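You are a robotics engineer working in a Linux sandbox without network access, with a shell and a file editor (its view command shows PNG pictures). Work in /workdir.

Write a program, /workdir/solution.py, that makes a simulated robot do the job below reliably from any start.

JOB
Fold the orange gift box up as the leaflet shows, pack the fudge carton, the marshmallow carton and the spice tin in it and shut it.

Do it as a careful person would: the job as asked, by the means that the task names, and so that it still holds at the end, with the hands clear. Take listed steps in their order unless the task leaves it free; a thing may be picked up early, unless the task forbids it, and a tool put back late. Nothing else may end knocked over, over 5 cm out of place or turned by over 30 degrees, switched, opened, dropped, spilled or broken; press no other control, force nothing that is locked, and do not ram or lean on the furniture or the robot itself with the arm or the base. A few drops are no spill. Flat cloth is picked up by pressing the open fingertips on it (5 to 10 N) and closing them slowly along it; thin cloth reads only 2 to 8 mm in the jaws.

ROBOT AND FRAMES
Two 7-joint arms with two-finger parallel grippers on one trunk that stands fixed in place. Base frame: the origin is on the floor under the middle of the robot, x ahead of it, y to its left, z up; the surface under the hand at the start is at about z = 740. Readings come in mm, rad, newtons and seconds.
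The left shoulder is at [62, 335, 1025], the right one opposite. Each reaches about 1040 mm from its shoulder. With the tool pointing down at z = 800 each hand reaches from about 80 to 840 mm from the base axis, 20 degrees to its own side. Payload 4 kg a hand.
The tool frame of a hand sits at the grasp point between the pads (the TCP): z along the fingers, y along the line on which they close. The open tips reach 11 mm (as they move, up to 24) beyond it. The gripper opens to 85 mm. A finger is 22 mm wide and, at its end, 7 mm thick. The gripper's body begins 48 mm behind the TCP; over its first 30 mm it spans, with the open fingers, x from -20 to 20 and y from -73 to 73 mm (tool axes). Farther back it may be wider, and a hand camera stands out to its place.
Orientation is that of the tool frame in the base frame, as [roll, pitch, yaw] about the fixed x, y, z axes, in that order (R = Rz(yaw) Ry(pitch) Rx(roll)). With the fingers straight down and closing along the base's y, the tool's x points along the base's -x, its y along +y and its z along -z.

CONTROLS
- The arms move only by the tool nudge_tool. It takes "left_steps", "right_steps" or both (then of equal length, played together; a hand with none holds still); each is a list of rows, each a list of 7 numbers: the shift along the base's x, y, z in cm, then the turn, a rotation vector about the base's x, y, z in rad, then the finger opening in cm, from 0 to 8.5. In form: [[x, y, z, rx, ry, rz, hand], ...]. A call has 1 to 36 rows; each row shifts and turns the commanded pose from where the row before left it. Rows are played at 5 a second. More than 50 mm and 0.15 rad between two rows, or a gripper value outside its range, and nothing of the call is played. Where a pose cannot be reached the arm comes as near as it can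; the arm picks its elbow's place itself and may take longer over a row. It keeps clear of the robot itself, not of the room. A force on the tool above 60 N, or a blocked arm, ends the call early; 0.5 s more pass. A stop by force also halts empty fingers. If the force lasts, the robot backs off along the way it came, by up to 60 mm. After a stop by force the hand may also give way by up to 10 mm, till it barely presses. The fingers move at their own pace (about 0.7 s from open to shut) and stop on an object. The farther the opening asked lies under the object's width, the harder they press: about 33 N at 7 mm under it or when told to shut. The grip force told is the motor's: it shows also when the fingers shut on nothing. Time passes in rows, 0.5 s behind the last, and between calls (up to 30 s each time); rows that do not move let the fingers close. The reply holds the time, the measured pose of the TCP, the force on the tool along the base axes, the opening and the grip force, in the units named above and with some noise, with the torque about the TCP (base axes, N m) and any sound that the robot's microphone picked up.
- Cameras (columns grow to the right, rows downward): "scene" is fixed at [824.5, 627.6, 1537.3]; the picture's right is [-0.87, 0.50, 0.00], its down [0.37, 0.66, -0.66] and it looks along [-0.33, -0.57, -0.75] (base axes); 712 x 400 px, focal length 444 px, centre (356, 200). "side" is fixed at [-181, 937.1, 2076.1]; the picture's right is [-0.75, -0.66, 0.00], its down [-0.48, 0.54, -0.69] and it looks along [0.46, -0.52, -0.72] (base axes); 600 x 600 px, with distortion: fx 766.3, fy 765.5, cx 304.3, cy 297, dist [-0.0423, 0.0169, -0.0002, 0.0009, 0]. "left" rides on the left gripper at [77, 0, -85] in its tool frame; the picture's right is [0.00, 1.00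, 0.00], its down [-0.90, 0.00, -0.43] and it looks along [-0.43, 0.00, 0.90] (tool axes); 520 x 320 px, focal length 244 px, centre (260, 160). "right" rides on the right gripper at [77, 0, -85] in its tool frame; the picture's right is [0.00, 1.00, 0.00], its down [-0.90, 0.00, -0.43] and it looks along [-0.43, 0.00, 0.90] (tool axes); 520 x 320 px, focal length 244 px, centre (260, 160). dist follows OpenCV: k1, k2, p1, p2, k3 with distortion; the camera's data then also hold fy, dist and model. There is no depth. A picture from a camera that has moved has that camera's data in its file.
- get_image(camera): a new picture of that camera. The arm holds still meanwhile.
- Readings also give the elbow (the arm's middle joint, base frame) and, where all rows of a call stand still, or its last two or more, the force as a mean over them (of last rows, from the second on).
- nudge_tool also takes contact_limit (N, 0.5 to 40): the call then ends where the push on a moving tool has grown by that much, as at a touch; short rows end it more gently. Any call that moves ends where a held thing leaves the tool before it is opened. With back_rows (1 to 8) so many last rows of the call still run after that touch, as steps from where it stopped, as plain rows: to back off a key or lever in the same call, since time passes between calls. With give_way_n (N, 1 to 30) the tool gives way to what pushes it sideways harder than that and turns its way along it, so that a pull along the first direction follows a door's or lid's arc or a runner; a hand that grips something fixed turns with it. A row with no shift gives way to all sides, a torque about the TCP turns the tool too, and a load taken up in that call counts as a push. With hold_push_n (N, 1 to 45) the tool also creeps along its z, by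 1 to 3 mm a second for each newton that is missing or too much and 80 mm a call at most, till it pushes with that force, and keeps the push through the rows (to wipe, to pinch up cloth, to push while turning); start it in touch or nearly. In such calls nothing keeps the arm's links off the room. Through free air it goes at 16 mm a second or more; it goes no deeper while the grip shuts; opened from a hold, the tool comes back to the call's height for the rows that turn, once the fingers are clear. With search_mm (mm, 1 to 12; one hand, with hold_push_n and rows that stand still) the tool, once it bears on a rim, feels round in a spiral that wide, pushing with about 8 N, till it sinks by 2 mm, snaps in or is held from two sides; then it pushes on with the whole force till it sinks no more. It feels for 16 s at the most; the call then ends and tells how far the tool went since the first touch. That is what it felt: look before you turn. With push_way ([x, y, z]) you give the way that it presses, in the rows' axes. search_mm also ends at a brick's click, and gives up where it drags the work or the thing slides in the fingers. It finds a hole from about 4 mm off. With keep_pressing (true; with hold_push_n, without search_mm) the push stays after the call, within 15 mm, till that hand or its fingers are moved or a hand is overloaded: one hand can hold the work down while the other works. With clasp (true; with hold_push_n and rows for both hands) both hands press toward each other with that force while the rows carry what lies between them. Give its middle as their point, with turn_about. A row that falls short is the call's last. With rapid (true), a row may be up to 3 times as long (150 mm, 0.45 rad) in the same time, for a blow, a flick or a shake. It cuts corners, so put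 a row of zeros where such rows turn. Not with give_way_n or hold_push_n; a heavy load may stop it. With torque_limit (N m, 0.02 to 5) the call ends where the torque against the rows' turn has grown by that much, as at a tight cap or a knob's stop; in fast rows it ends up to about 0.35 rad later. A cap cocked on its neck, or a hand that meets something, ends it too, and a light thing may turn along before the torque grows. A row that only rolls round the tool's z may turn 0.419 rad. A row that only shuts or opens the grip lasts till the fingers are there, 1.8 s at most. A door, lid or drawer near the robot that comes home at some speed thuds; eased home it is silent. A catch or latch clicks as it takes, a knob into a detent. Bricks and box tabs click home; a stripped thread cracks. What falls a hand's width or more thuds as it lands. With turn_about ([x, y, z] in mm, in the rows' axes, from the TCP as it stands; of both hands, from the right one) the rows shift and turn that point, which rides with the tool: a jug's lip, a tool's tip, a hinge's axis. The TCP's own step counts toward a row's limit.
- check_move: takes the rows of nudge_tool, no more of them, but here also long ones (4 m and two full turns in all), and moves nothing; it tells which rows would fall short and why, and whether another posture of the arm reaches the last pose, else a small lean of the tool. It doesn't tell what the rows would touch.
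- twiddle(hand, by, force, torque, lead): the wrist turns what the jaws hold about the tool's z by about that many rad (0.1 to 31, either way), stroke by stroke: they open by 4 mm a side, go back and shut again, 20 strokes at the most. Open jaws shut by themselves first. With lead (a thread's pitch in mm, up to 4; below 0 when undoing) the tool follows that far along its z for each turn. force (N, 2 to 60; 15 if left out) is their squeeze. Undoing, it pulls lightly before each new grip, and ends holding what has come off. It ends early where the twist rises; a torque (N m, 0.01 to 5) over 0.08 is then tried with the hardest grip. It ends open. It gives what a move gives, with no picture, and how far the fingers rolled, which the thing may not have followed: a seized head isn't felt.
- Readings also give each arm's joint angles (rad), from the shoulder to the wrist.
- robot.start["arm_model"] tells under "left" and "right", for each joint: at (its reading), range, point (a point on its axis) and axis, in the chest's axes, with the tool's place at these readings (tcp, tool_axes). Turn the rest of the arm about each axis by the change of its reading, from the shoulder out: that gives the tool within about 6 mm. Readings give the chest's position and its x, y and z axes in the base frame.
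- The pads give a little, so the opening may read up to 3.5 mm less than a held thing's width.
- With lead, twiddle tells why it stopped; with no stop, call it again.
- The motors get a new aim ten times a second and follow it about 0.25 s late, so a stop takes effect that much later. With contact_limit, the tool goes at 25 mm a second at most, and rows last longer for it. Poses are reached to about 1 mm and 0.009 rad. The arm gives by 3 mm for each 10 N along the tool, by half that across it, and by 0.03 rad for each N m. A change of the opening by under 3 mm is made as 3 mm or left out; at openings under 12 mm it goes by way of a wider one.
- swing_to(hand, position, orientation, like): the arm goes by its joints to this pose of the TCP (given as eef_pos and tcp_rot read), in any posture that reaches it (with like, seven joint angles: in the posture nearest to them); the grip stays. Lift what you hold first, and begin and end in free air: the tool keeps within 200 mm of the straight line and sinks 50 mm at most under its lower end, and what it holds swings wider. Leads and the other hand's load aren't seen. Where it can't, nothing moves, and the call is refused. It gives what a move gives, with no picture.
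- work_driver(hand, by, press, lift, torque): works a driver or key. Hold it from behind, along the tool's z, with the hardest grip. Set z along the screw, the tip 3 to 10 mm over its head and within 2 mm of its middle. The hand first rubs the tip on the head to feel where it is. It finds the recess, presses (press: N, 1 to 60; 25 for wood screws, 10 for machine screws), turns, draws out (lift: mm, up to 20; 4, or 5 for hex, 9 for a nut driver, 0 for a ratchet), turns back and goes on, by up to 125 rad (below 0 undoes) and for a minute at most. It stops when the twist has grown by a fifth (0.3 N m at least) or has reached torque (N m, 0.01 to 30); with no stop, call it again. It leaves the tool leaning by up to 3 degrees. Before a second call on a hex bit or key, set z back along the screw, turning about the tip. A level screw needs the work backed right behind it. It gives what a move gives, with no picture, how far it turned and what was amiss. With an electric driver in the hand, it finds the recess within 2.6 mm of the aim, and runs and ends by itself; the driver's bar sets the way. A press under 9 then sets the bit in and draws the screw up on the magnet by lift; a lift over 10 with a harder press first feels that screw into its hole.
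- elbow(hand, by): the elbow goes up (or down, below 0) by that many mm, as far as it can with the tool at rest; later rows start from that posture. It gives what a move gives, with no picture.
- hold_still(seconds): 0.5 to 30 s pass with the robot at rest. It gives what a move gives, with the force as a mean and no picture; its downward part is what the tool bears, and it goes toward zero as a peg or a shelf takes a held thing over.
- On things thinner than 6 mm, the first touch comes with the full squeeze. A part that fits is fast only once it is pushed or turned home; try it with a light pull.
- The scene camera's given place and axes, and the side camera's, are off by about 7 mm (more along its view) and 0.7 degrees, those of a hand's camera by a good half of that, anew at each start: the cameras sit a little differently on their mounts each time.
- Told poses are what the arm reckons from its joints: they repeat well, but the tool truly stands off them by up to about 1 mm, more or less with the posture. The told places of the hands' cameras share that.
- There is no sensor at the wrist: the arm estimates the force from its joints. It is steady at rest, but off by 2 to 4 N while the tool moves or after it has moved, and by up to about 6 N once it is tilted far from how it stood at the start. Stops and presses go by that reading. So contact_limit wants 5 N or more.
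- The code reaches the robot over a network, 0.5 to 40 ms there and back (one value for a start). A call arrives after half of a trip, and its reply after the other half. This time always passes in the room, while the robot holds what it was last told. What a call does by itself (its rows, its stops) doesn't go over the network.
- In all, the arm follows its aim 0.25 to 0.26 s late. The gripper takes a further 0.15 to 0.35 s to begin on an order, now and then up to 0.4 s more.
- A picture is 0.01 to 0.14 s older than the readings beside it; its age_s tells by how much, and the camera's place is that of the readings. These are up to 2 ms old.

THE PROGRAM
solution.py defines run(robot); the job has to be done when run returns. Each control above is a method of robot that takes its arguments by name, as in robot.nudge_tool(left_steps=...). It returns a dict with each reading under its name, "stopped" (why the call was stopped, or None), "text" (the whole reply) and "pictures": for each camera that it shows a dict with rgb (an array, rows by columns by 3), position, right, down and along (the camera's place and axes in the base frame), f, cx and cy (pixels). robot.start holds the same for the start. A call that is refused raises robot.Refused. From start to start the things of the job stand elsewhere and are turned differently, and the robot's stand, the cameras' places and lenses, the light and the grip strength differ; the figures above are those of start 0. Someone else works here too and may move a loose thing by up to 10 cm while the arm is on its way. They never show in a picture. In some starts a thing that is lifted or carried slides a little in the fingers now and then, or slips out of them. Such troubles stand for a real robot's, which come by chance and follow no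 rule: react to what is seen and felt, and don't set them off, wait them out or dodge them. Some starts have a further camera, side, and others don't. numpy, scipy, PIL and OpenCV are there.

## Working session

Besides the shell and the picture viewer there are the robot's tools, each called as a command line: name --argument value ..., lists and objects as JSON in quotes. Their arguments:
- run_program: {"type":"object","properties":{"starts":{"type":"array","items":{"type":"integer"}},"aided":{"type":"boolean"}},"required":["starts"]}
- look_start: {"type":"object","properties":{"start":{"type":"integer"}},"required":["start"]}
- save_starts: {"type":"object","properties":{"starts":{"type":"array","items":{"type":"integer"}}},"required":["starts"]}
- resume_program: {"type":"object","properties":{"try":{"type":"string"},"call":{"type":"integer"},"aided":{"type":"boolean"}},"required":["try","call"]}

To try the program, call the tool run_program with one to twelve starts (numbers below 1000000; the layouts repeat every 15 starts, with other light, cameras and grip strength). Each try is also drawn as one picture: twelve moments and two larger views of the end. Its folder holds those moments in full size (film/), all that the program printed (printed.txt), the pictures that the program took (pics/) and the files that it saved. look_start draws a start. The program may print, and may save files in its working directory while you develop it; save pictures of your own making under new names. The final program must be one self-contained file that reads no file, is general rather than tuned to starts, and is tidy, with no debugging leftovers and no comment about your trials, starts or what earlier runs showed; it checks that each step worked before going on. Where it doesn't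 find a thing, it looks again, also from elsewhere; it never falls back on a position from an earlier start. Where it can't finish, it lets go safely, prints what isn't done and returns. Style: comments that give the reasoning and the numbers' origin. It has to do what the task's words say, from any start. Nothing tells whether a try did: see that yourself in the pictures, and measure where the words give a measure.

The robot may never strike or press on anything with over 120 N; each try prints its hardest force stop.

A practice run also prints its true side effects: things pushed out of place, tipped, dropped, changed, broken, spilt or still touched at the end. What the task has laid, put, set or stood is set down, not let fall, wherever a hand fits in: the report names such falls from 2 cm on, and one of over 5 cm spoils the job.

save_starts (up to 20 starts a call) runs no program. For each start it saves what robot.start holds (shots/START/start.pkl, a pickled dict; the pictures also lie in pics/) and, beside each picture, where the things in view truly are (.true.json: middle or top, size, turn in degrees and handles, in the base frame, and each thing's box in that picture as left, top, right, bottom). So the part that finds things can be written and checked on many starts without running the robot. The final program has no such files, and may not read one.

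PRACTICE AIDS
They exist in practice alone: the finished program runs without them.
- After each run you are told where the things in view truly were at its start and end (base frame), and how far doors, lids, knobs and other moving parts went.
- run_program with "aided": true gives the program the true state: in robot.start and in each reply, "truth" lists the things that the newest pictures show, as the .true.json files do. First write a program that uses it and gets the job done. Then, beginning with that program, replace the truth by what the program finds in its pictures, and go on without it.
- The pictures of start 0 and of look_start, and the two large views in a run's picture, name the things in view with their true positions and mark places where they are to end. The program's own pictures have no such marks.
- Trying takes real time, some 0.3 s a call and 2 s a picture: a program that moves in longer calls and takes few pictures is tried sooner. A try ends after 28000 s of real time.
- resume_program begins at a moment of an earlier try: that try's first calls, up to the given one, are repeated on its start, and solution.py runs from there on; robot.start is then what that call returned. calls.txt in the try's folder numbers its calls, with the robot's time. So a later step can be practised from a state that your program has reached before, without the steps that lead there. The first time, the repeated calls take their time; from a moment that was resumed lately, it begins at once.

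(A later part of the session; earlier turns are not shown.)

```bash
cd /workdir; cat src/c_see.py
```

```text
# ---------------------------------------------------------------------------------------------
# Seeing. A shape is found by moving its model until its outline covers its colour in the pictures.

def square(size):
    return np.ones((size, size), np.uint8)


def grown(mask, pixels):
    return cv2.dilate(mask.astype(np.uint8), square(2 * pixels + 1)) > 0


class Eye:
    """What is learnt about a hand's camera: its colour cast and how it sits on its mount."""

    def __init__(self):
        self.white = None
        self.mount = np.zeros(6)   # shift (mm) and turn (degrees) in the camera's own axes


class View:
    """A picture of a hand's camera, sorted into colours.
    hidden: balls (centre, radius) that cover those parts of the robot that are not black."""

    def __init__(self, picture, eye, hidden=()):
        self.eye, self.f, self.centre = eye, picture["f"], np.array([picture["cx"], picture["cy"]])
        self.told_place = np.array(picture["position"], float)
        self.told_axes = np.column_stack([picture[k] for k in ("right", "down", "along")])
        rgb = np.asarray(picture["rgb"], np.float32) + 2      # the 2 keeps ratios sane in black
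        self.shape = rgb.shape[:2]
        if eye.white is None:      # the first picture shows mostly bare table, which is grey
            pale = rgb[(rgb.min(2) > 0.6 * rgb.max(2)) & (rgb.max(2) > 90)]
            eye.white = np.median(pale, axis=0)
        self.rgb = rgb / eye.white
        red, green, blue = cv2.GaussianBlur(self.rgb, (0, 0), 0.7).transpose(2, 0, 1)
        # Against the table's grey, (green + blue) / red is under 1.0 on the card, in light and in
        # shade, and over 1.16 on the wooden floor, which is the nearest colour in the room.
        self.orange = (green + blue < 1.08 * red) & (green > 1.15 * blue) & (red > 0.12)
        self.green = (green > 1.25 * red) & (green > 1.12 * blue) & (green > 0.12)
        self.purple = (blue > 1.4 * green) & (red > 1.1 * green) & (blue > 0.15)
        self.warm = (red > 1.2 * blue) & (red > 1.1 * green) & (red > 0.15)   # the fudge's lettering, also in glare
        self.black = (np.maximum(red, np.maximum(green, blue)) < 0.33) & ~(self.orange | self.green | self.purple)
        self.wood = (green + blue < 1.65 * red) & (green > 1.1 * blue) & ~(self.orange | self.black | self.green)
        self.bare = (green + blue > 1.7 * red) & (abs(green - blue) < 0.2 * green) & (red > 0.4) & ~self.green
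        self.robot = np.zeros(self.shape, np.uint8)
        for point, radius in hidden:
            depth = (point - self.told_place) @ self.told_axes[:, 2]
            if depth > radius:
                ring = point + radius * BALL
                cv2.fillConvexPoly(self.robot, cv2.convexHull(self.project(ring).astype(np.int32)), 1)
        self.robot = self.robot > 0
        self.card = self.cover(self.orange), ~grown(self.black | self.green | self.purple | self.robot, 2)
        light = cv2.GaussianBlur(np.log(self.rgb + 0.1), (0, 0), 0.8)
        x, y = (cv2.Sobel(light, cv2.CV_32F, *order, scale=1 / 8) for order in ((1, 0), (0, 1)))
        self.slopes = np.dstack([product.mean(2) * ~self.robot for product in (x * x, x * y, y * y)])

    def cover(self, mask):
        """The share of each pixel that the thing covers, from how its colour mixes with the
        background's along the mask's border. It places an outline to a fraction of a pixel."""
        inner, outer = ~grown(~mask, 1), ~grown(mask, 2)
        counts = [cv2.blur(part.astype(np.float32), (9, 9)) for part in (inner, outer)]
        thing, ground = (cv2.blur(self.rgb * part[..., None], (9, 9)) / (count[..., None] + 1e-6)
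                         for part, count in zip((inner, outer), counts))
        share = ((self.rgb - ground) * (thing - ground)).sum(2) / (((thing - ground) ** 2).sum(2) + 1e-6)
        mixed = ~inner & ~outer & (np.minimum(*counts) > 0.03)
        return np.where(mixed, share.clip(0, 1), mask).astype(np.float32)

    def camera(self):
        mount = self.eye.mount
        return (self.told_place + self.told_axes @ mount[:3],
                self.told_axes @ Rotation.from_rotvec(mount[3:], degrees=True).as_matrix())

    def project(self, points):
        place, axes = self.camera()
        seen = (points - place) @ axes
        return (self.centre + self.f * seen[..., :2] / np.maximum(seen[..., 2:], 10)).clip(-4000, 4000)

    def read(self, mask, points):
        """A mask's values at points of the room; zero where the picture doesn't show them."""
        column, row = np.moveaxis(self.project(points), -1, 0)
        shown = (column >= 0) & (column < self.shape[1]) & (row >= 0) & (row < self.shape[0])
        return shown * mask[row.astype(int) * shown, column.astype(int) * shown]

    def ground(self, pixels, height=0.0):
        """Where the rays of these pixels meet a level plane that high over the table."""
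        place, axes = self.camera()
        pixels = np.asarray(pixels, float)
        rays = np.concatenate([(pixels - self.centre) / self.f, np.ones_like(pixels[..., :1])], -1) @ axes.T
        return place + rays * (TABLE + height - place[2]) / np.minimum(rays[..., 2:], -1e-3)

    def paint(self, pieces, fine=4):
        """The picture that convex pieces would give, drawn fine times as sharp and averaged."""
        height, width = self.shape
        canvas = np.zeros((int(height * fine), int(width * fine)), np.uint8)
        for piece in pieces:
            corners = ((self.project(piece) * fine - 0.5) * 16).astype(np.int32)
            cv2.fillConvexPoly(canvas, cv2.convexHull(corners), 255, shift=4)
        if fine > 1:
            canvas = cv2.resize(canvas, (width, height), interpolation=cv2.INTER_AREA)
        return canvas.astype(np.float32) / 255


BALL = np.array([np.divide(d, norm(d)) for d in itertools.product((-1, 0, 1), repeat=3) if any(d)])


def sample(image, pixels):
    pixels = (pixels - 0.5).astype(np.float32)
    return cv2.remap(image, pixels[..., 0], pixels[..., 1], cv2.INTER_LINEAR)


def outline_errors(view, target, pieces, reach):
    """Points every 5 pixels round the model's outline, and how far outside each the real one lies.
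    Gives: the two corners that a point lies between, its share of the way, its normal, its error."""
    (cover, known), painted = target, view.paint(pieces)
    corners, first, edges = view.project(np.vstack(pieces)), 0, []
    for piece in pieces:
        ring = first + cv2.convexHull(corners[first:first + len(piece)].astype(np.float32), returnPoints=False)[:, 0]
        first += len(piece)
        for a, b in zip(ring, np.roll(ring, -1)):
            count = min(round(norm(corners[b] - corners[a]) / 5), 150)
            edges += [(a, b, (k + 0.5) / count) for k in range(count)]
    a, b, share = (np.array(column) for column in zip(*edges or [(0, 1, 0.5)]))
    along = corners[b] - corners[a]
    points = corners[a] + share[:, None] * along
    normals = along[:, ::-1] * (1, -1) / np.linalg.norm(along, axis=1, keepdims=True).clip(1e-6)
    known = known.astype(np.float32)
    keep = (sample(painted, (points + 2 * normals)[:, None])[:, 0] < 0.2) & (sample(known, points[:, None])[:, 0] > 0.9)
    across = points[:, None] + np.arange(-reach, reach + 1)[:, None] * normals[:, None]
    errors = sample((cover - painted) * known, across).sum(1)
    return a[keep], b[keep], share[keep, None], normals[keep], errors[keep]


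def fit(solid, expected, spread, sights, start=None, eyes=(), reaches=(14, 14, 14, 7, 7, 7, 3, 3, 3, 3)):
    """Gauss-Newton fit of a shape's state to (view, target) pairs, held loosely to what is expected.
    The mounts of the eyes named are fitted along with it; the task puts their error at about
    4 mm and 0.4 degrees. Gives the state and the share of the outline that fits."""
    size = len(expected)
    expected = np.concatenate([expected, np.zeros(6 * len(eyes))])
    spread = np.concatenate([spread, np.tile([3, 3, 5, 0.3, 0.3, 0.3], len(eyes))])
    state = np.concatenate([expected[:size] if start is None else start, *(eye.mount for eye in eyes)])
    free = np.flatnonzero(spread)

    def place(values):
        for eye, mount in zip(eyes, values[size:].reshape(-1, 6)):
            eye.mount = mount
        pieces = solid(values[:size])
        corners = np.vstack(pieces)
        return pieces, [view.project(corners) for view, _ in sights]

    for reach in reaches:
        moved = [place(state + 0.01 * np.eye(len(state))[k])[1] for k in free]
        pieces, pixels = place(state)
        rows, errors = [], []
        for k, (view, target) in enumerate(sights):
            slope = np.stack([(m[k] - pixels[k]) / 0.01 for m in moved], -1)
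            a, b, share, normals, error = outline_errors(view, target, pieces, reach)
            rows.append(np.einsum("ni,nij->nj", normals, slope[a] + share[..., None] * (slope[b] - slope[a])))
            errors.append(error)
        rows, errors = np.vstack(rows), np.concatenate(errors)
        weight = 1 / (1 + (errors / (0.35 * reach)) ** 2) / (reach / 3) ** 2   # outliers count little
        matrix = rows.T * weight @ rows + np.diag(spread[free] ** -2.0)
        state[free] += np.linalg.solve(matrix, rows.T @ (weight * errors) + (expected - state)[free] / spread[free] ** 2)
    place(state)
    return state[:size], float((abs(errors) < 1.5).sum() / max(len(errors), 1))


def mismatch(pieces, sights):
    """Number of pixels in which model and pictures disagree."""
    return sum(float((abs(cover - view.paint(pieces, 1)) * known).sum()) for view, (cover, known) in sights)


def box_guesses(state, views, reach, swing):
    """The few states, up to reach mm and swing degrees from this one, that put most of the box on orange."""
    points = np.vstack(box_solid([0, 0, 0, *state[3:]], DOTS))
    steps = np.arange(-reach, reach + 1, 15)
    shifts = np.array([(state[0] + x, state[1] + y, 0) for x in steps for y in steps])
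    guesses = []
    for yaw in state[2] + np.arange(-swing, swing + 1, 7.5):
        spots = shifts[:, None] + points @ rot(Z, yaw).T
        score = sum(view.read(np.where(view.orange, 1, -1) * view.card[1], spots).sum(1) for view in views)
        guesses.append((score.max(), np.array([*shifts[score.argmax(), :2], yaw, *state[3:]])))
    return [guess for _, guess in sorted(guesses, key=lambda pair: -pair[0])[:4]]


def table_edge(views):
    """The table's near edge, as a frame on it: the line with floor before it and table behind."""
    across, ahead = np.meshgrid(np.arange(-300, 301, 6.0), np.arange(200, 700, 1.0))
    best = 0, None
    for yaw in np.arange(-96, -83.9, 0.5):
        spots = np.stack([ahead + across * cos(yaw), across * sin(yaw), 0 * ahead + TABLE], -1)
        votes = 0
        for view in views:
            floor, table = (view.read(mask & ~view.robot, spots) for mask in (view.wood, view.bare))
            votes = votes + sum((floor[8 - k:-8 - k] & table[8 + k:len(table) - 8 + k]).sum(1) for k in (2, 4, 8))
        if votes.max() > best[0]:
            best = votes.max(), Frame(ahead[8 + votes.argmax(), 0], 0, yaw)
    return best[1] if best[0] > 100 else None


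def edge_scores(view, places, size, is_round):
    """For each place, how much of the thing's top and near bottom edges falls on sharp steps in the picture."""
    prism_corners = item_solid((0, 0, 0, 0), size, is_round)[0]
    corners = prism_corners[:len(prism_corners) // 2]
    sides, shares = np.roll(corners, -1, 0) - corners, [0.5] if is_round else np.linspace(0.08, 0.92, 7)
    turns = Rotation.from_euler("z", -places[:, 2:3], degrees=True).as_matrix()
    points = np.vstack([corners + share * sides for share in shares]) @ turns + places[:, None, [0, 1, 3]]
    along = np.vstack([sides / 50] * len(shares)) @ turns
    # In the box, its walls may hide the bottom edges.
    facing = ((np.cross(along, Z) * (view.told_place - points)).sum(2) > 0) & (places[:, 3:] == 0)
    total = 0
    for height, shown in ((size[2], True), (0, facing)):
        pixels = view.project(points + height * Z)
        x, y = np.moveaxis(view.project(points + height * Z + along) - pixels, -1, 0)
        xx, xy, yy = np.moveaxis(sample(view.slopes, pixels), -1, 0)
        # The slope across the edge less that along it; soft shadows stay under 3 % a pixel.
        step = np.sqrt((((xx - yy) * (y * y - x * x) - 4 * xy * x * y) / (x * x + y * y + 1e-9)).clip(0))
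        total = total + (shown * step / (step + 0.03)).sum(1)
    return total / (points.shape[1] + facing.sum(1))


def item_sightings(item, view, base, allowed):
    """Fits the item round every patch of its colour; gives (score, place, way it lies) for each.
    The things are glossy, so the colour only tells where to try, and the edges decide.
    base(point) is the height of what lies under a point; allowed(point) says where to look at all."""
    patches = grown(getattr(view, item.colour) & ~view.robot, 1).astype(np.uint8)
    _, _, boxes, centres = cv2.connectedComponentsWithStats(patches)
    sightings = []
    for area, middle in zip(boxes[1:, 4], view.ground(centres[1:], 25)):
        pixel = norm(middle - view.told_place) / view.f                # mm to a pixel there
        if not (allowed(middle) and pixel < 2.2 and 150 < area * pixel ** 2 < 9000):
            continue
        for handicap, lie in zip((0, 0.03), item.ways_to_lie()):
            place = np.array([*middle[:2], 0, base(middle)])
            for step, steps, turn, turns in ((3, 7, 7.5, 12), (1, 3, 1.5, 4), (0.4, 2, 0.6, 2)):
                shifts, yaws = step * np.arange(-steps, steps + 1), [0] if lie[1] else turn * np.arange(-turns, turns + 1)
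                places = place + list(itertools.product(shifts, shifts, yaws, [0]))
                scores = edge_scores(view, places, *lie)
                place = places[scores.argmax()]
            inside = view.paint(item_solid(place, *lie), 1) > 0
            others = [colour for colour in ("green", "purple") if colour != item.colour]
            if view.orange[inside].mean() < 0.6 and all(getattr(view, colour)[inside].mean() < 0.1 for colour in others):
                sightings.append((scores.max() - handicap, place, lie))
    return sightings
```

```bash
cd /workdir; cat src/d_arms.py src/e_bench.py
```

```text
# ---------------------------------------------------------------------------------------------
# Moving.

def lean_and_roll(hand, turn):
    """An orientation as the lean of the fingers from straight down (a level rotation vector) and the
    camera's bearing, in degrees. The wrist can't roll through 210, so the bearing is cut there."""
    axis = np.cross(-Z, turn[:, 2])
    lean = axis / max(norm(axis), 1e-9) * math.degrees(math.atan2(norm(axis), -turn[2, 2]))
    camera = Rotation.from_rotvec(-lean, degrees=True).apply(turn[:, 0])
    return np.array([*lean[:2], wrap(hand * math.degrees(math.atan2(camera[1], camera[0])) - 30) + 30])


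def sweep(hand, first, last):
    """Change of lean and roll between two waypoints. Only a short roll may cross the cut: a hand that
    leans outward can go on from -140 to -185, and does so with its elbow in, where 175 would force it out."""
    change = lean_and_roll(hand, last.turn) - lean_and_roll(hand, first.turn)
    return change if abs(change[2]) < 300 else np.array([*change[:2], wrap(change[2])])


def rows_needed(hand, first, last):
    """At most 8.3 degrees a row; the robot allows 8.6."""
    change = sweep(hand, first, last)
    return max(1, math.ceil(max(norm(last.position - first.position) / last.pace,
                                (norm(change[:2]) + abs(change[2])) / 8.3) - 1e-6))


def between(hand, first, last, share):
    *lean, roll = lean_and_roll(hand, first.turn) + share * sweep(hand, first, last)
    turn = Rotation.from_rotvec([*lean, 0], degrees=True).as_matrix() @ rot(Z, hand * roll) @ np.diag([1, -1, -1])
    return Way(first.position + share * (last.position - first.position), turn,
               first.opening + share * (last.opening - first.opening))


def shifted(way, shift, pace=45):
    return way._replace(position=way.position + shift, pace=pace)


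def backed(way, distance, pace=45):
    """The same waypoint, drawn back along the fingers."""
    return shifted(way, -distance * way.turn[:, 2], pace)


def in_reach(hand, way):
    """By the arm's model the wrist is 310 mm behind the TCP and 235 to 735 mm from the shoulder.
    Near both ends the joints run fast, so some of that is left unused."""
    return 310 < norm(backed(way, 310).position - SHOULDER[hand]) < 705


def posture(hand, way):
    """Joint angles to aim for: the elbow up, and tipped so that it takes some of the roll off the wrist."""
    roll = math.radians(lean_and_roll(hand, way.turn)[2])
    return [-0.25 * roll, 0.45, -0.35 * roll, 1.7, -0.5, 1.2, roll]


class Arms:
    """Plays waypoints as rows, and keeps track of the pose that each hand has been told."""

    def __init__(self, robot):
        self.robot, self.reply, self.clicks = robot, robot.start, 0
        self.aim = {hand: self.measured(hand) for hand in NAME}

    def call(self, control, **arguments):
        try:
            self.reply = {**self.reply, **getattr(self.robot, control)(**arguments)}   # a picture brings no readings
        except self.robot.Refused as refusal:
            raise Trouble(f"{control} was refused: {refusal}") from refusal
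        self.clicks += sum(line.count("click") for line in self.reply["text"].splitlines() if "heard" in line)
        return self.reply

    def reading(self, hand, name):
        return np.array(self.reply[f"{NAME[hand]}_{name}"], float)

    def measured(self, hand):
        turn = Rotation.from_euler("xyz", self.reading(hand, "tcp_rot")).as_matrix()
        return Way(self.reading(hand, "eef_pos"), turn, float(self.reading(hand, "opening")))

    def roll(self, hand):
        """The camera's bearing, counted the way that the wrist has rolled to it."""
        roll = lean_and_roll(hand, self.aim[hand].turn)[2]
        return roll - 360 if roll > 140 and self.reading(hand, "joint angles")[6] < 0 else roll

    def adopt(self, hand):
        """After a stop the robot takes the measured pose as the commanded one."""
        self.aim[hand] = self.measured(hand)._replace(opening=self.aim[hand].opening)

    def move(self, paths, feel=None, carrying=False):
        """paths: the waypoints of one hand or both; both hands pass their n-th ones together.
        With feel (N) the move ends at a touch, and gives True."""
        plan, last = [], dict(self.aim)
        for index in range(max(map(len, paths.values()))):
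            goal = {**last, **{hand: path[min(index, len(path) - 1)] for hand, path in paths.items()}}
            count = max(rows_needed(hand, last[hand], goal[hand]) for hand in paths)
            plan += [{hand: between(hand, last[hand], goal[hand], (k + 1) / count) for hand in NAME} for k in range(count)]
            last = goal
        hands = list(paths)
        while plan:
            steps = {f"{NAME[hand]}_steps": [self.row(hand, ways[hand]) for ways in plan[:36]] for hand in hands}
            reply = self.call("nudge_tool", **steps, **({"contact_limit": feel} if feel else {}))
            if not reply["stopped"] and "short by" not in reply["text"]:
                plan = plan[36:]
                continue
            for hand in NAME:
                self.adopt(hand)
            why = reply["stopped"] or "a pose is out of reach"
            if "left the tool" in why and not carrying:
                # Card that slides off a finger counts as a lost load. Go on, and let a hand that
                # was pressing press again.
                plan, hands = plan[int(re.search(r"row (\d+)", why).group(1)) - 1:], list(NAME)
            elif feel and reply["stopped"] and "left the tool" not in why:
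                return True
            else:
                raise Trouble(why)
        return False

    def row(self, hand, way):
        """The row that leads from the hand's aim to a waypoint, cut down to what a row may do."""
        aim = self.aim[hand]
        shift, turn = way.position - aim.position, Rotation.from_matrix(way.turn @ aim.turn.T).as_rotvec()
        shift, turn = shift / max(1, norm(shift) / 49.5), turn / max(1, norm(turn) / 0.149)
        self.aim[hand] = Way(aim.position + shift, Rotation.from_rotvec(turn).as_matrix() @ aim.turn, way.opening)
        return [*(shift / 10).tolist(), *turn.tolist(), float(np.clip(way.opening / 10, 0, 8.5))]

    def go(self, hand, *path, **options):
        return self.move({hand: path}, **options)

    def grip(self, hand, opening):
        """Sets the fingers, and gives the opening that they come to."""
        self.go(hand, self.aim[hand]._replace(opening=opening))
        return self.measured(hand).opening

    def wait(self, seconds):
        self.call("hold_still", seconds=seconds)

    def swing(self, hand, way):
        self.call("swing_to", hand=NAME[hand], position=way.position.tolist(),
                  orientation=Rotation.from_matrix(way.turn).as_euler("xyz").tolist(), like=posture(hand, way))
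        self.aim[hand] = way._replace(opening=self.aim[hand].opening)

    def settle(self, ways):
        """Takes hands to places in free air. An arm whose shoulder or wrist has gone through its straight
        position on the way would run into its joints' ends later, so it is swung back."""
        try:
            self.move({hand: [way] for hand, way in ways.items()})
        except Trouble as trouble:
            if "reach" not in str(trouble):
                raise
        for hand, way in ways.items():
            joints = self.reading(hand, "joint angles")
            if min(joints[1], joints[5]) < 0.1 or abs(joints[2] - posture(hand, way)[2]) > 0.55 or norm(self.measured(hand).position - way.position) > 3:
                self.swing(hand, way)

    def balls(self, hand):
        """Balls that cover what this hand's camera may see of the robot: all pads, and the other arm."""
        balls = []
        for owner in NAME:
            position, turn, opening, _ = self.measured(owner)
            balls += [(position + turn @ (0, side * (opening / 2 + 4), tip_length(opening) - back), 15)
                      for side in (1, -1) for back in (6, 18, 30, 42)]
        position, turn, _, _ = self.measured(-hand)
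        wrist = position - 310 * turn[:, 2]
        links = [position + turn @ (77, 0, -90), *np.linspace(position - 75 * turn[:, 2], wrist, 8),
                 *np.linspace(wrist, self.reading(-hand, "elbow"), 8)]
        return balls + [(point, 55) for point in links]

# ---------------------------------------------------------------------------------------------
# Keeping track of the table and the things on it.

ROOM = Frame(0, 0)
# Places for both hands to look down from: y to the hand's own side, x, height, camera's bearing.
# The first three show the blank from three sides, which tells the cameras' mounts from its place.
VANTAGES = [(260, 470, 320, 180), (170, 570, 260, 0), (190, 550, 270, -90),
            (330, 600, 290, 90), (470, 560, 290, 90), (160, 470, 300, 0)]


class Bench:
    def __init__(self, robot):
        self.arms = Arms(robot)
        self.eyes = {hand: Eye() for hand in NAME}
        self.items = [Item("fudge carton", "warm", (70, 42, 30)), Item("marshmallow carton", "green", (60, 42, 32)),
                      Item("spice tin", "purple", (49, 49, 32), is_round=True)]
        self.box = None                            # frame in the middle of the box's floor
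        self.angles = dict.fromkeys(CREASES, 0.0)
        self.edge = None                           # frame on the table's near edge
        self.overviews = []

    def state(self, box=None):
        box = box or self.box
        return np.array([*box.origin[:2], box.yaw, *self.angles.values()])

    def view(self, hand):
        picture = self.arms.call("get_image", camera=NAME[hand])["pictures"][NAME[hand]]
        return View(picture, self.eyes[hand], self.arms.balls(hand))

    def overview(self, y, x, height, camera):
        self.arms.move({hand: [ROOM.pose(hand, (y, x, height), attitude(camera))] for hand in NAME})
        self.overviews += [self.view(hand) for hand in NAME]

    def survey(self):
        """Finds the flat blank and the table's edge, and with them how the cameras sit."""
        def swing(*hands):
            for hand in hands:
                self.arms.swing(hand, ROOM.pose(hand, VANTAGES[0][:3], attitude(VANTAGES[0][3])))

        try:
            swing(RIGHT, LEFT)
        except Trouble:            # the left hand may have stood in the right one's way
            swing(LEFT, RIGHT)
        for count, vantage in enumerate(VANTAGES):
            self.overview(*vantage)
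            if count < 2:
                continue
            views = self.overviews[-6:]
            sights, spread = [(view, view.card) for view in views], [50, 50, 20] + [0] * len(CREASES)
            guesses = box_guesses(self.state(Frame(560, 0)), views[:4], 240, 180)
            guess = min((fit(box_solid, guess, spread, sights, reaches=(14,) * 4)[0] for guess in guesses),
                        key=lambda state: mismatch(box_solid(state), sights))
            state, share = fit(box_solid, guess, spread, sights, eyes=self.eyes.values())
            # Seen from before the table, its front face would pass for its top.
            edge = table_edge([view for view in self.overviews if view.told_place[0] > 530])
            if share > 0.85 and edge:
                self.box, self.edge = Frame(*state[:3]), edge
                return
            for eye in self.eyes.values():
                eye.mount = np.zeros(6)
        raise Trouble("the flat box and the table's edge were not both seen")

    def post(self, hand, camera=None):
        """Where a hand waits and watches: on its own side, above the open lid (232 mm)."""
        camera = np.clip(self.arms.roll(hand) if camera is None else camera, -140, 110)   # well within the wrist's range
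        middle = Frame(*np.clip(self.box.origin[:2], (420, -100), (600, 100)))
        return middle.pose(hand, (170, 0, 246), attitude(camera, 35))

    def look(self, cameras, folded=()):
        """Sends hands to their posts, as {hand: camera's bearing or None}, and finds the box anew.
        The creases in folded may stand at any angle."""
        for other in (None, 0, 110):
            self.arms.settle({hand: self.post(hand, camera if other is None else other) for hand, camera in cameras.items()})
            if self.locate([self.view(hand) for hand in cameras], folded):
                if other is not None:
                    self.arms.settle({hand: self.post(hand, camera) for hand, camera in cameras.items()})
                return
        raise Trouble("the box was not recognised")

    def locate(self, views, folded=()):
        """Fits place and creases of the box to these views; False if no fit explains them."""
        sights, expected = [(view, view.card) for view in views], self.state()
        # An unbroken crease stays flat; a broken one creeps and is moved by its neighbours.
        spread = [30, 30, 10] + [20 if name in folded else 6 if angle > 10 else 1.5 for name, angle in self.angles.items()]

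        def refined(state):
            state = fit(box_solid, expected, spread, sights, state, reaches=(14, 14, 7, 7))[0]
            for k in (3 + CREASES.index(name) for name in folded):
                options = [np.where(np.arange(len(state)) == k, angle, state) for angle in (state[k], *range(0, 121, 15))]
                state = min(options, key=lambda option: mismatch(box_solid(option), sights) + abs(option[k] - expected[k]))
            return fit(box_solid, expected, spread, sights, state, reaches=(7, 7, 7, 3, 3, 3))

        state, share = refined(expected)
        if share < 0.75:           # somebody may have moved it
            fits = [(state, share)] + [refined(guess) for guess in box_guesses(expected, views, 135, 45)]
            state, share = min(fits, key=lambda result: mismatch(box_solid(result[0]), sights))
        self.report(state, share)
        if share > 0.55:
            self.box, self.angles = Frame(*state[:3]), dict(zip(CREASES, state[3:]))
        return share > 0.55

    def report(self, state, share):
        pass

    def lies_at(self, goal, depth, turn):
        u, v, _ = goal.local(self.box.origin)
        return abs(u) < 25 and abs(v) < depth and abs(wrap(self.box.yaw - goal.yaw)) < turn

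    def in_box(self, point):
        u, v, _ = self.box.local(point)
        return abs(u) < SIDE_CREASE and abs(v) < HALF_DEPTH

    def sight(self, item, views, least=0.66):
        """Takes the item's place from the view that shows it best; False if none does."""
        def on_table(point):       # the leaflet stands 470 mm or more behind the edge
            u, v, _ = self.edge.local(point)
            return abs(u) < 620 and 0 < v < 500

        score, place, lie = max((sighting for view in views for sighting in item_sightings(
            item, view, lambda point: CARD * self.in_box(point), on_table)), key=lambda sighting: sighting[0], default=(0, 0, 0))
        if score > least:
            item.place, (item.size, item.is_round) = place, lie
        return score > least

    def search(self, item):
        """Looks from one place after another until the item shows."""
        self.arms.move({hand: [self.post(hand)] for hand in NAME})
        for vantage in VANTAGES[3:] + VANTAGES[:3]:
            self.overview(*vantage)
            if self.sight(item, self.overviews[-2:]):
                return
        raise Trouble(f"the {item.name} was not found")
```

```bash
cd /workdir; cat src/f_porter.py src/h_job.py
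```

```text
# ---------------------------------------------------------------------------------------------
# Carrying the things to be packed.

SQUEEZE = 8                        # mm under a thing's width, which gives the full grip
# The leaning hands need the table free this far to each side of the box while they fold it.
AISLE = 385


def footprint(way, beyond):
    """Corners of the fingers' ends, with so much added to each side of the opening."""
    half = way.opening / 2 + beyond
    return np.array([way.position + way.turn @ corner for corner in itertools.product((-11, 11), (-half, half), (-15, 20))])


class Porter(Bench):
    load = None                    # the hand that carries something

    def fingers_fit(self, way, item):
        """A finger is 13 mm thick at the height of a carton and 25 mm at that of a wall."""
        walls = [piece for piece in box_solid(self.state()) if piece[:, 2].min() < TABLE + 40 < piece[:, 2].max()]
        return (all(clearance(footprint(way, 13), other.solid()) > 1 for other in self.items if other is not item)
                and all(clearance(footprint(way, 25), wall) > 0 for wall in walls))

    def grasps(self, item, place, any_way):
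        """Ways to grip the item if it lies at place, best first, as (hand, waypoint, width in the jaws).
        To pack it the hand must be upright and across its width; any_way allows others."""
        x, y, yaw, base = place
        length, width, _ = item.size
        hand = RIGHT if y < self.edge.origin[1] else LEFT
        arm = math.degrees(math.atan2(hand * (y - SHOULDER[hand][1]), x - SHOULDER[hand][0]))   # the arm's own bearing
        for lean in (0, 15, 30, 45) if any_way else (0,):
            # A leaning hand has its camera on the upper side; an upright one starts near the roll for packing.
            roll = arm if lean else arm + 50
            sides = [(hand * (roll + off), width) for off in (0, -45, 45, -85)] if item.is_round else \
                [(yaw, width)] + [(yaw + 90, length)] * any_way
            for (bearing, span), room in itertools.product(sides, (24, 12)):
                turn = attitude(wrap(hand * bearing - roll, 180) + roll) @ rot(V, lean)
                way = backed(Frame(x, y).pose(hand, (0, 0, base + 22), turn, span), -10)._replace(opening=min(85, span + room))
                if in_reach(hand, way) and in_reach(hand, shifted(way, 90 * Z)) and self.fingers_fit(way, item):
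                    yield hand, way, span

    def take(self, item, height, any_way=False):
        """Grips the item and lifts it so high. It may be moved while the hand is on its way, so the
        hand goes down only when its own camera shows it right below. Gives hand, waypoint and width."""
        seen_by = None
        for _ in range(6):
            hand, way, span = next(self.grasps(item, item.place, any_way), (None,) * 3)
            if not hand:
                raise Trouble(f"there is no way to grip the {item.name}")
            hover = backed(way, 110)._replace(opening=85)
            if seen_by == hand and rows_needed(hand, self.arms.aim[hand], hover._replace(pace=12)) == 1:
                break
            self.arms.move({hand: [hover], -hand: [self.post(-hand)]})
            view, seen_by = self.view(hand), hand
            for other in self.items:
                if not self.sight(other, [view]) and other is item:
                    self.search(item)
                    seen_by = None
        else:
            raise Trouble(f"the {item.name} was not seen twice in one place")
        self.arms.go(hand, backed(way, 40))
        if self.arms.go(hand, way, feel=10):
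            raise Trouble(f"the fingers met something on their way down to the {item.name}")
        item.handled = True
        if not span - 5.5 < self.arms.grip(hand, span - SQUEEZE) < span + 3:
            raise Trouble(f"the {item.name} is not squarely between the fingers")
        self.load, way = hand, way._replace(opening=span - SQUEEZE)
        self.carry(hand, shifted(way, height * Z, pace=25))
        return hand, way, span

    def carry(self, hand, *path, feel=None):
        """Empty jaws close to what was asked, which is well under the thing's width."""
        touched = self.arms.go(hand, *path, feel=feel, carrying=True)
        if self.arms.measured(hand).opening < self.arms.aim[hand].opening + 2:
            raise Trouble("the load has slipped from the fingers")
        return touched

    def set_down(self, hand, way, opening):
        """Lowers the load until it stands, which is at way or a little above if it has slid."""
        self.carry(hand, shifted(way, -4 * Z, pace=3), feel=6)
        if self.arms.measured(hand).position[2] > way.position[2] + 18:
            raise Trouble("something is in the way of the load")
        self.arms.grip(hand, opening)
        self.load = None

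    def out_of_the_way(self, item, place):
        """True where the item would lie clear of the blank's way and the hands', ready to be packed."""
        u, v, _ = self.edge.local((*place[:2], 0))
        blank = np.vstack(box_solid(self.state()))
        track = np.vstack([blank, blank + self.edge.world((0, 120, 0)) - self.box.origin])
        return (abs(u) > AISLE and clearance(item_solid(place, item.size, item.is_round)[0], track) > 25
                and any(self.grasps(item, place, any_way=False)))

    def parking_place(self, item, hand, way):
        """The nearest free place out of the way, on table that has been seen bare."""
        spots = [self.edge.world((hand * u, v, 0)) for u in range(AISLE + 15, 520, 15) for v in range(80, 400, 20)]
        disc = np.array([(reach * cos(a), reach * sin(a), 0) for reach in (20, 60) for a in range(0, 360, 45)])
        for spot in sorted(spots, key=lambda spot: norm(spot[:2] - item.place[:2])):
            place = np.array([*spot[:2], item.place[2], 0])
            points = [point for point in spot + disc if norm(point[:2] - item.place[:2]) > 60]
            if (all(norm(spot[:2] - other.place[:2]) > 115 for other in self.items if other is not item)
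                    and all(any(view.read(view.bare, point) for view in self.overviews) for point in points)
                    and in_reach(hand, shifted(way, (place - item.place)[[0, 1, 3]])) and self.out_of_the_way(item, place)):
                return place
        raise Trouble(f"there is no free place for the {item.name}")

    def park(self, item):
        hand, way, span = self.take(item, 50, any_way=True)
        place = self.parking_place(item, hand, way)
        way = shifted(way, (place - item.place)[[0, 1, 3]])
        self.carry(hand, shifted(way, 50 * Z, pace=35), shifted(way, 20 * Z))
        self.set_down(hand, way, min(85, span + 20))
        item.place = place
        self.arms.go(hand, backed(self.arms.aim[hand], 110))

    def clear_table(self):
        """Moves the things to be packed aside. One that another hems in has its turn after that one."""
        for item in self.items:
            if item.place is None and not self.sight(item, self.overviews):
                self.search(item)
        for _ in range(6):
            waiting = [item for item in self.items if not self.out_of_the_way(item, item.place)]
            if not waiting:
                return
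            self.park(max(waiting, key=lambda item: any(self.grasps(item, item.place, any_way=True))))
        raise Trouble("the table could not be cleared")

    def pack(self, item, lowered_at, pushed_to, v, camera):
        """Puts the item on the box's floor at u = lowered_at and slides it to pushed_to."""
        if not any(self.grasps(item, item.place, any_way=False)):
            self.park(item)
        hand, _, span = self.take(item, 80)

        def at(u, z, pace=45):
            way = self.box.pose(hand, (hand * u, v, CARD + 12 + z), attitude(camera), span, pace=pace)
            return way._replace(opening=span - SQUEEZE)

        # The roll is done out to the side, where the camera can't meet the lid.
        if not self.in_box((*item.place[:2], 0)):
            self.carry(hand, at(hand * 250, 78))
        self.carry(hand, at(lowered_at, 78, 35))
        if self.carry(hand, at(lowered_at, 14), feel=8):
            raise Trouble(f"the {item.name} met something on its way into the box")
        self.carry(hand, at(pushed_to, 14, 10))
        self.set_down(hand, at(pushed_to, 0), span + 5)
        item.place = np.array([*self.box.world((pushed_to, v, 0))[:2], self.box.yaw + 90, CARD])
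        released = self.arms.aim[hand]
        self.arms.go(hand, shifted(released, 30 * Z, 15), shifted(released, 100 * Z), shifted(released, 115 * Z)._replace(opening=85))
        view = self.view(hand)
        for other in self.items:
            if not self.sight(other, [view]) and other is item:
                raise Trouble(f"the {item.name} is not seen where it was put")

# ---------------------------------------------------------------------------------------------
# The job: its steps in order, each one checked.

# A step: what it is, how it is done, the angles that its creases should come to, and any other check.
Step = namedtuple("Step", "what action angles done", defaults=[{}, lambda: True])


class Job(Folder):
    def steps(self):
        def pack(item, *slot):
            return Step(f"pack the {item.name}", partial(self.pack, item, *slot), done=lambda: self.in_box((*item.place[:2], 0)))

        def ears(hand):
            return Step(f"fold in the {NAME[hand]} ears", partial(self.ears, hand), {("front ear", hand): 88, ("back ear", hand): 88})

        def outer_wall(hand):
            return Step(f"raise the {NAME[hand]} outer wall", partial(self.outer_wall, hand), {("outer", hand): 49})

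        def inner_wall(hand):
            return Step(f"lock the {NAME[hand]} inner wall", partial(self.inner_wall, hand),
                        {("outer", hand): 90, ("top", hand): 91, ("inner", hand): 87})

        def wing(hand):
            return Step(f"fold the lid's {NAME[hand]} flap", partial(self.wing, hand), {("wing", hand): 86})

        fudge, marshmallow, tin = self.items
        return [
            Step("move the things to be packed aside", self.clear_table,
                 done=lambda: all(item.place is not None and self.out_of_the_way(item, item.place) for item in self.items)),
            Step("raise the front wall", self.front_wall, {"front": 72}),
            Step("lift the back wall", self.lift_back, {"back": 42, "floor": 0}),
            Step("raise the back wall", self.back_wall, {"back": 76}),
            ears(RIGHT), ears(LEFT), outer_wall(LEFT), outer_wall(RIGHT), inner_wall(LEFT), inner_wall(RIGHT),
            # In a row from the left. The hand is too wide to put anything right against a wall, so the
            # finger beside the second carton pushes the first one there; the tin is held from the front.
            pack(fudge, -36, -36, 2, 180), pack(marshmallow, 22, 2, 2, 180), pack(tin, 55, 52, -10, 90),
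            Step("fold the tuck flap", self.tuck, {"tuck": 67}), wing(LEFT), wing(RIGHT),
            Step("shut the lid", self.shut, {"lid": 91, "tuck": 89}),
        ]

    def let_go(self):
        """Sets down what is carried, frees what is pinched and draws both hands back."""
        def try_to(action, *arguments, **options):
            try:
                action(*arguments, **options)
            except Trouble as trouble:
                print(f"while letting go: {trouble}")

        for hand in NAME:
            aim = self.arms.aim[hand]
            if hand == self.load and self.arms.measured(hand).opening > aim.opening + 2:
                try_to(self.arms.go, hand, shifted(aim, (TABLE + 25 - aim.position[2]) * Z), feel=6)
            try_to(self.arms.grip, hand, min(85, self.arms.measured(hand).opening + 20))
            if self.arms.aim[hand].position[2] < TABLE + 230:
                try_to(self.arms.go, hand, backed(self.arms.aim[hand], 90))
                try_to(self.arms.go, hand, shifted(self.arms.aim[hand], max(0, TABLE + 200 - self.arms.aim[hand].position[2]) * Z))
        self.load = None

    def carry_out(self, step):
        for _ in range(4):
            try:
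                step.action()
                self.angles.update(step.angles)
            except Trouble as trouble:
                print(f"{step.what}: {trouble}")
                self.let_go()
            self.look(BOTH, step.angles)
            if step.done() and all(self.angles[name] > angle - 14 for name, angle in step.angles.items()):
                return
            print(f"{step.what}: not done yet")
        raise Trouble("four tries have failed")

    def run(self):
        left = self.steps()
        try:
            self.survey()
            while left:
                self.carry_out(left[0])
                left.pop(0)
        except Trouble as trouble:
            self.let_go()
            print(f"Stopped: {trouble}. Not done: {', '.join(step.what for step in left)}.")
        else:
            print("The box is folded, packed and shut.")


def run(robot):
    Job(robot).run()
```

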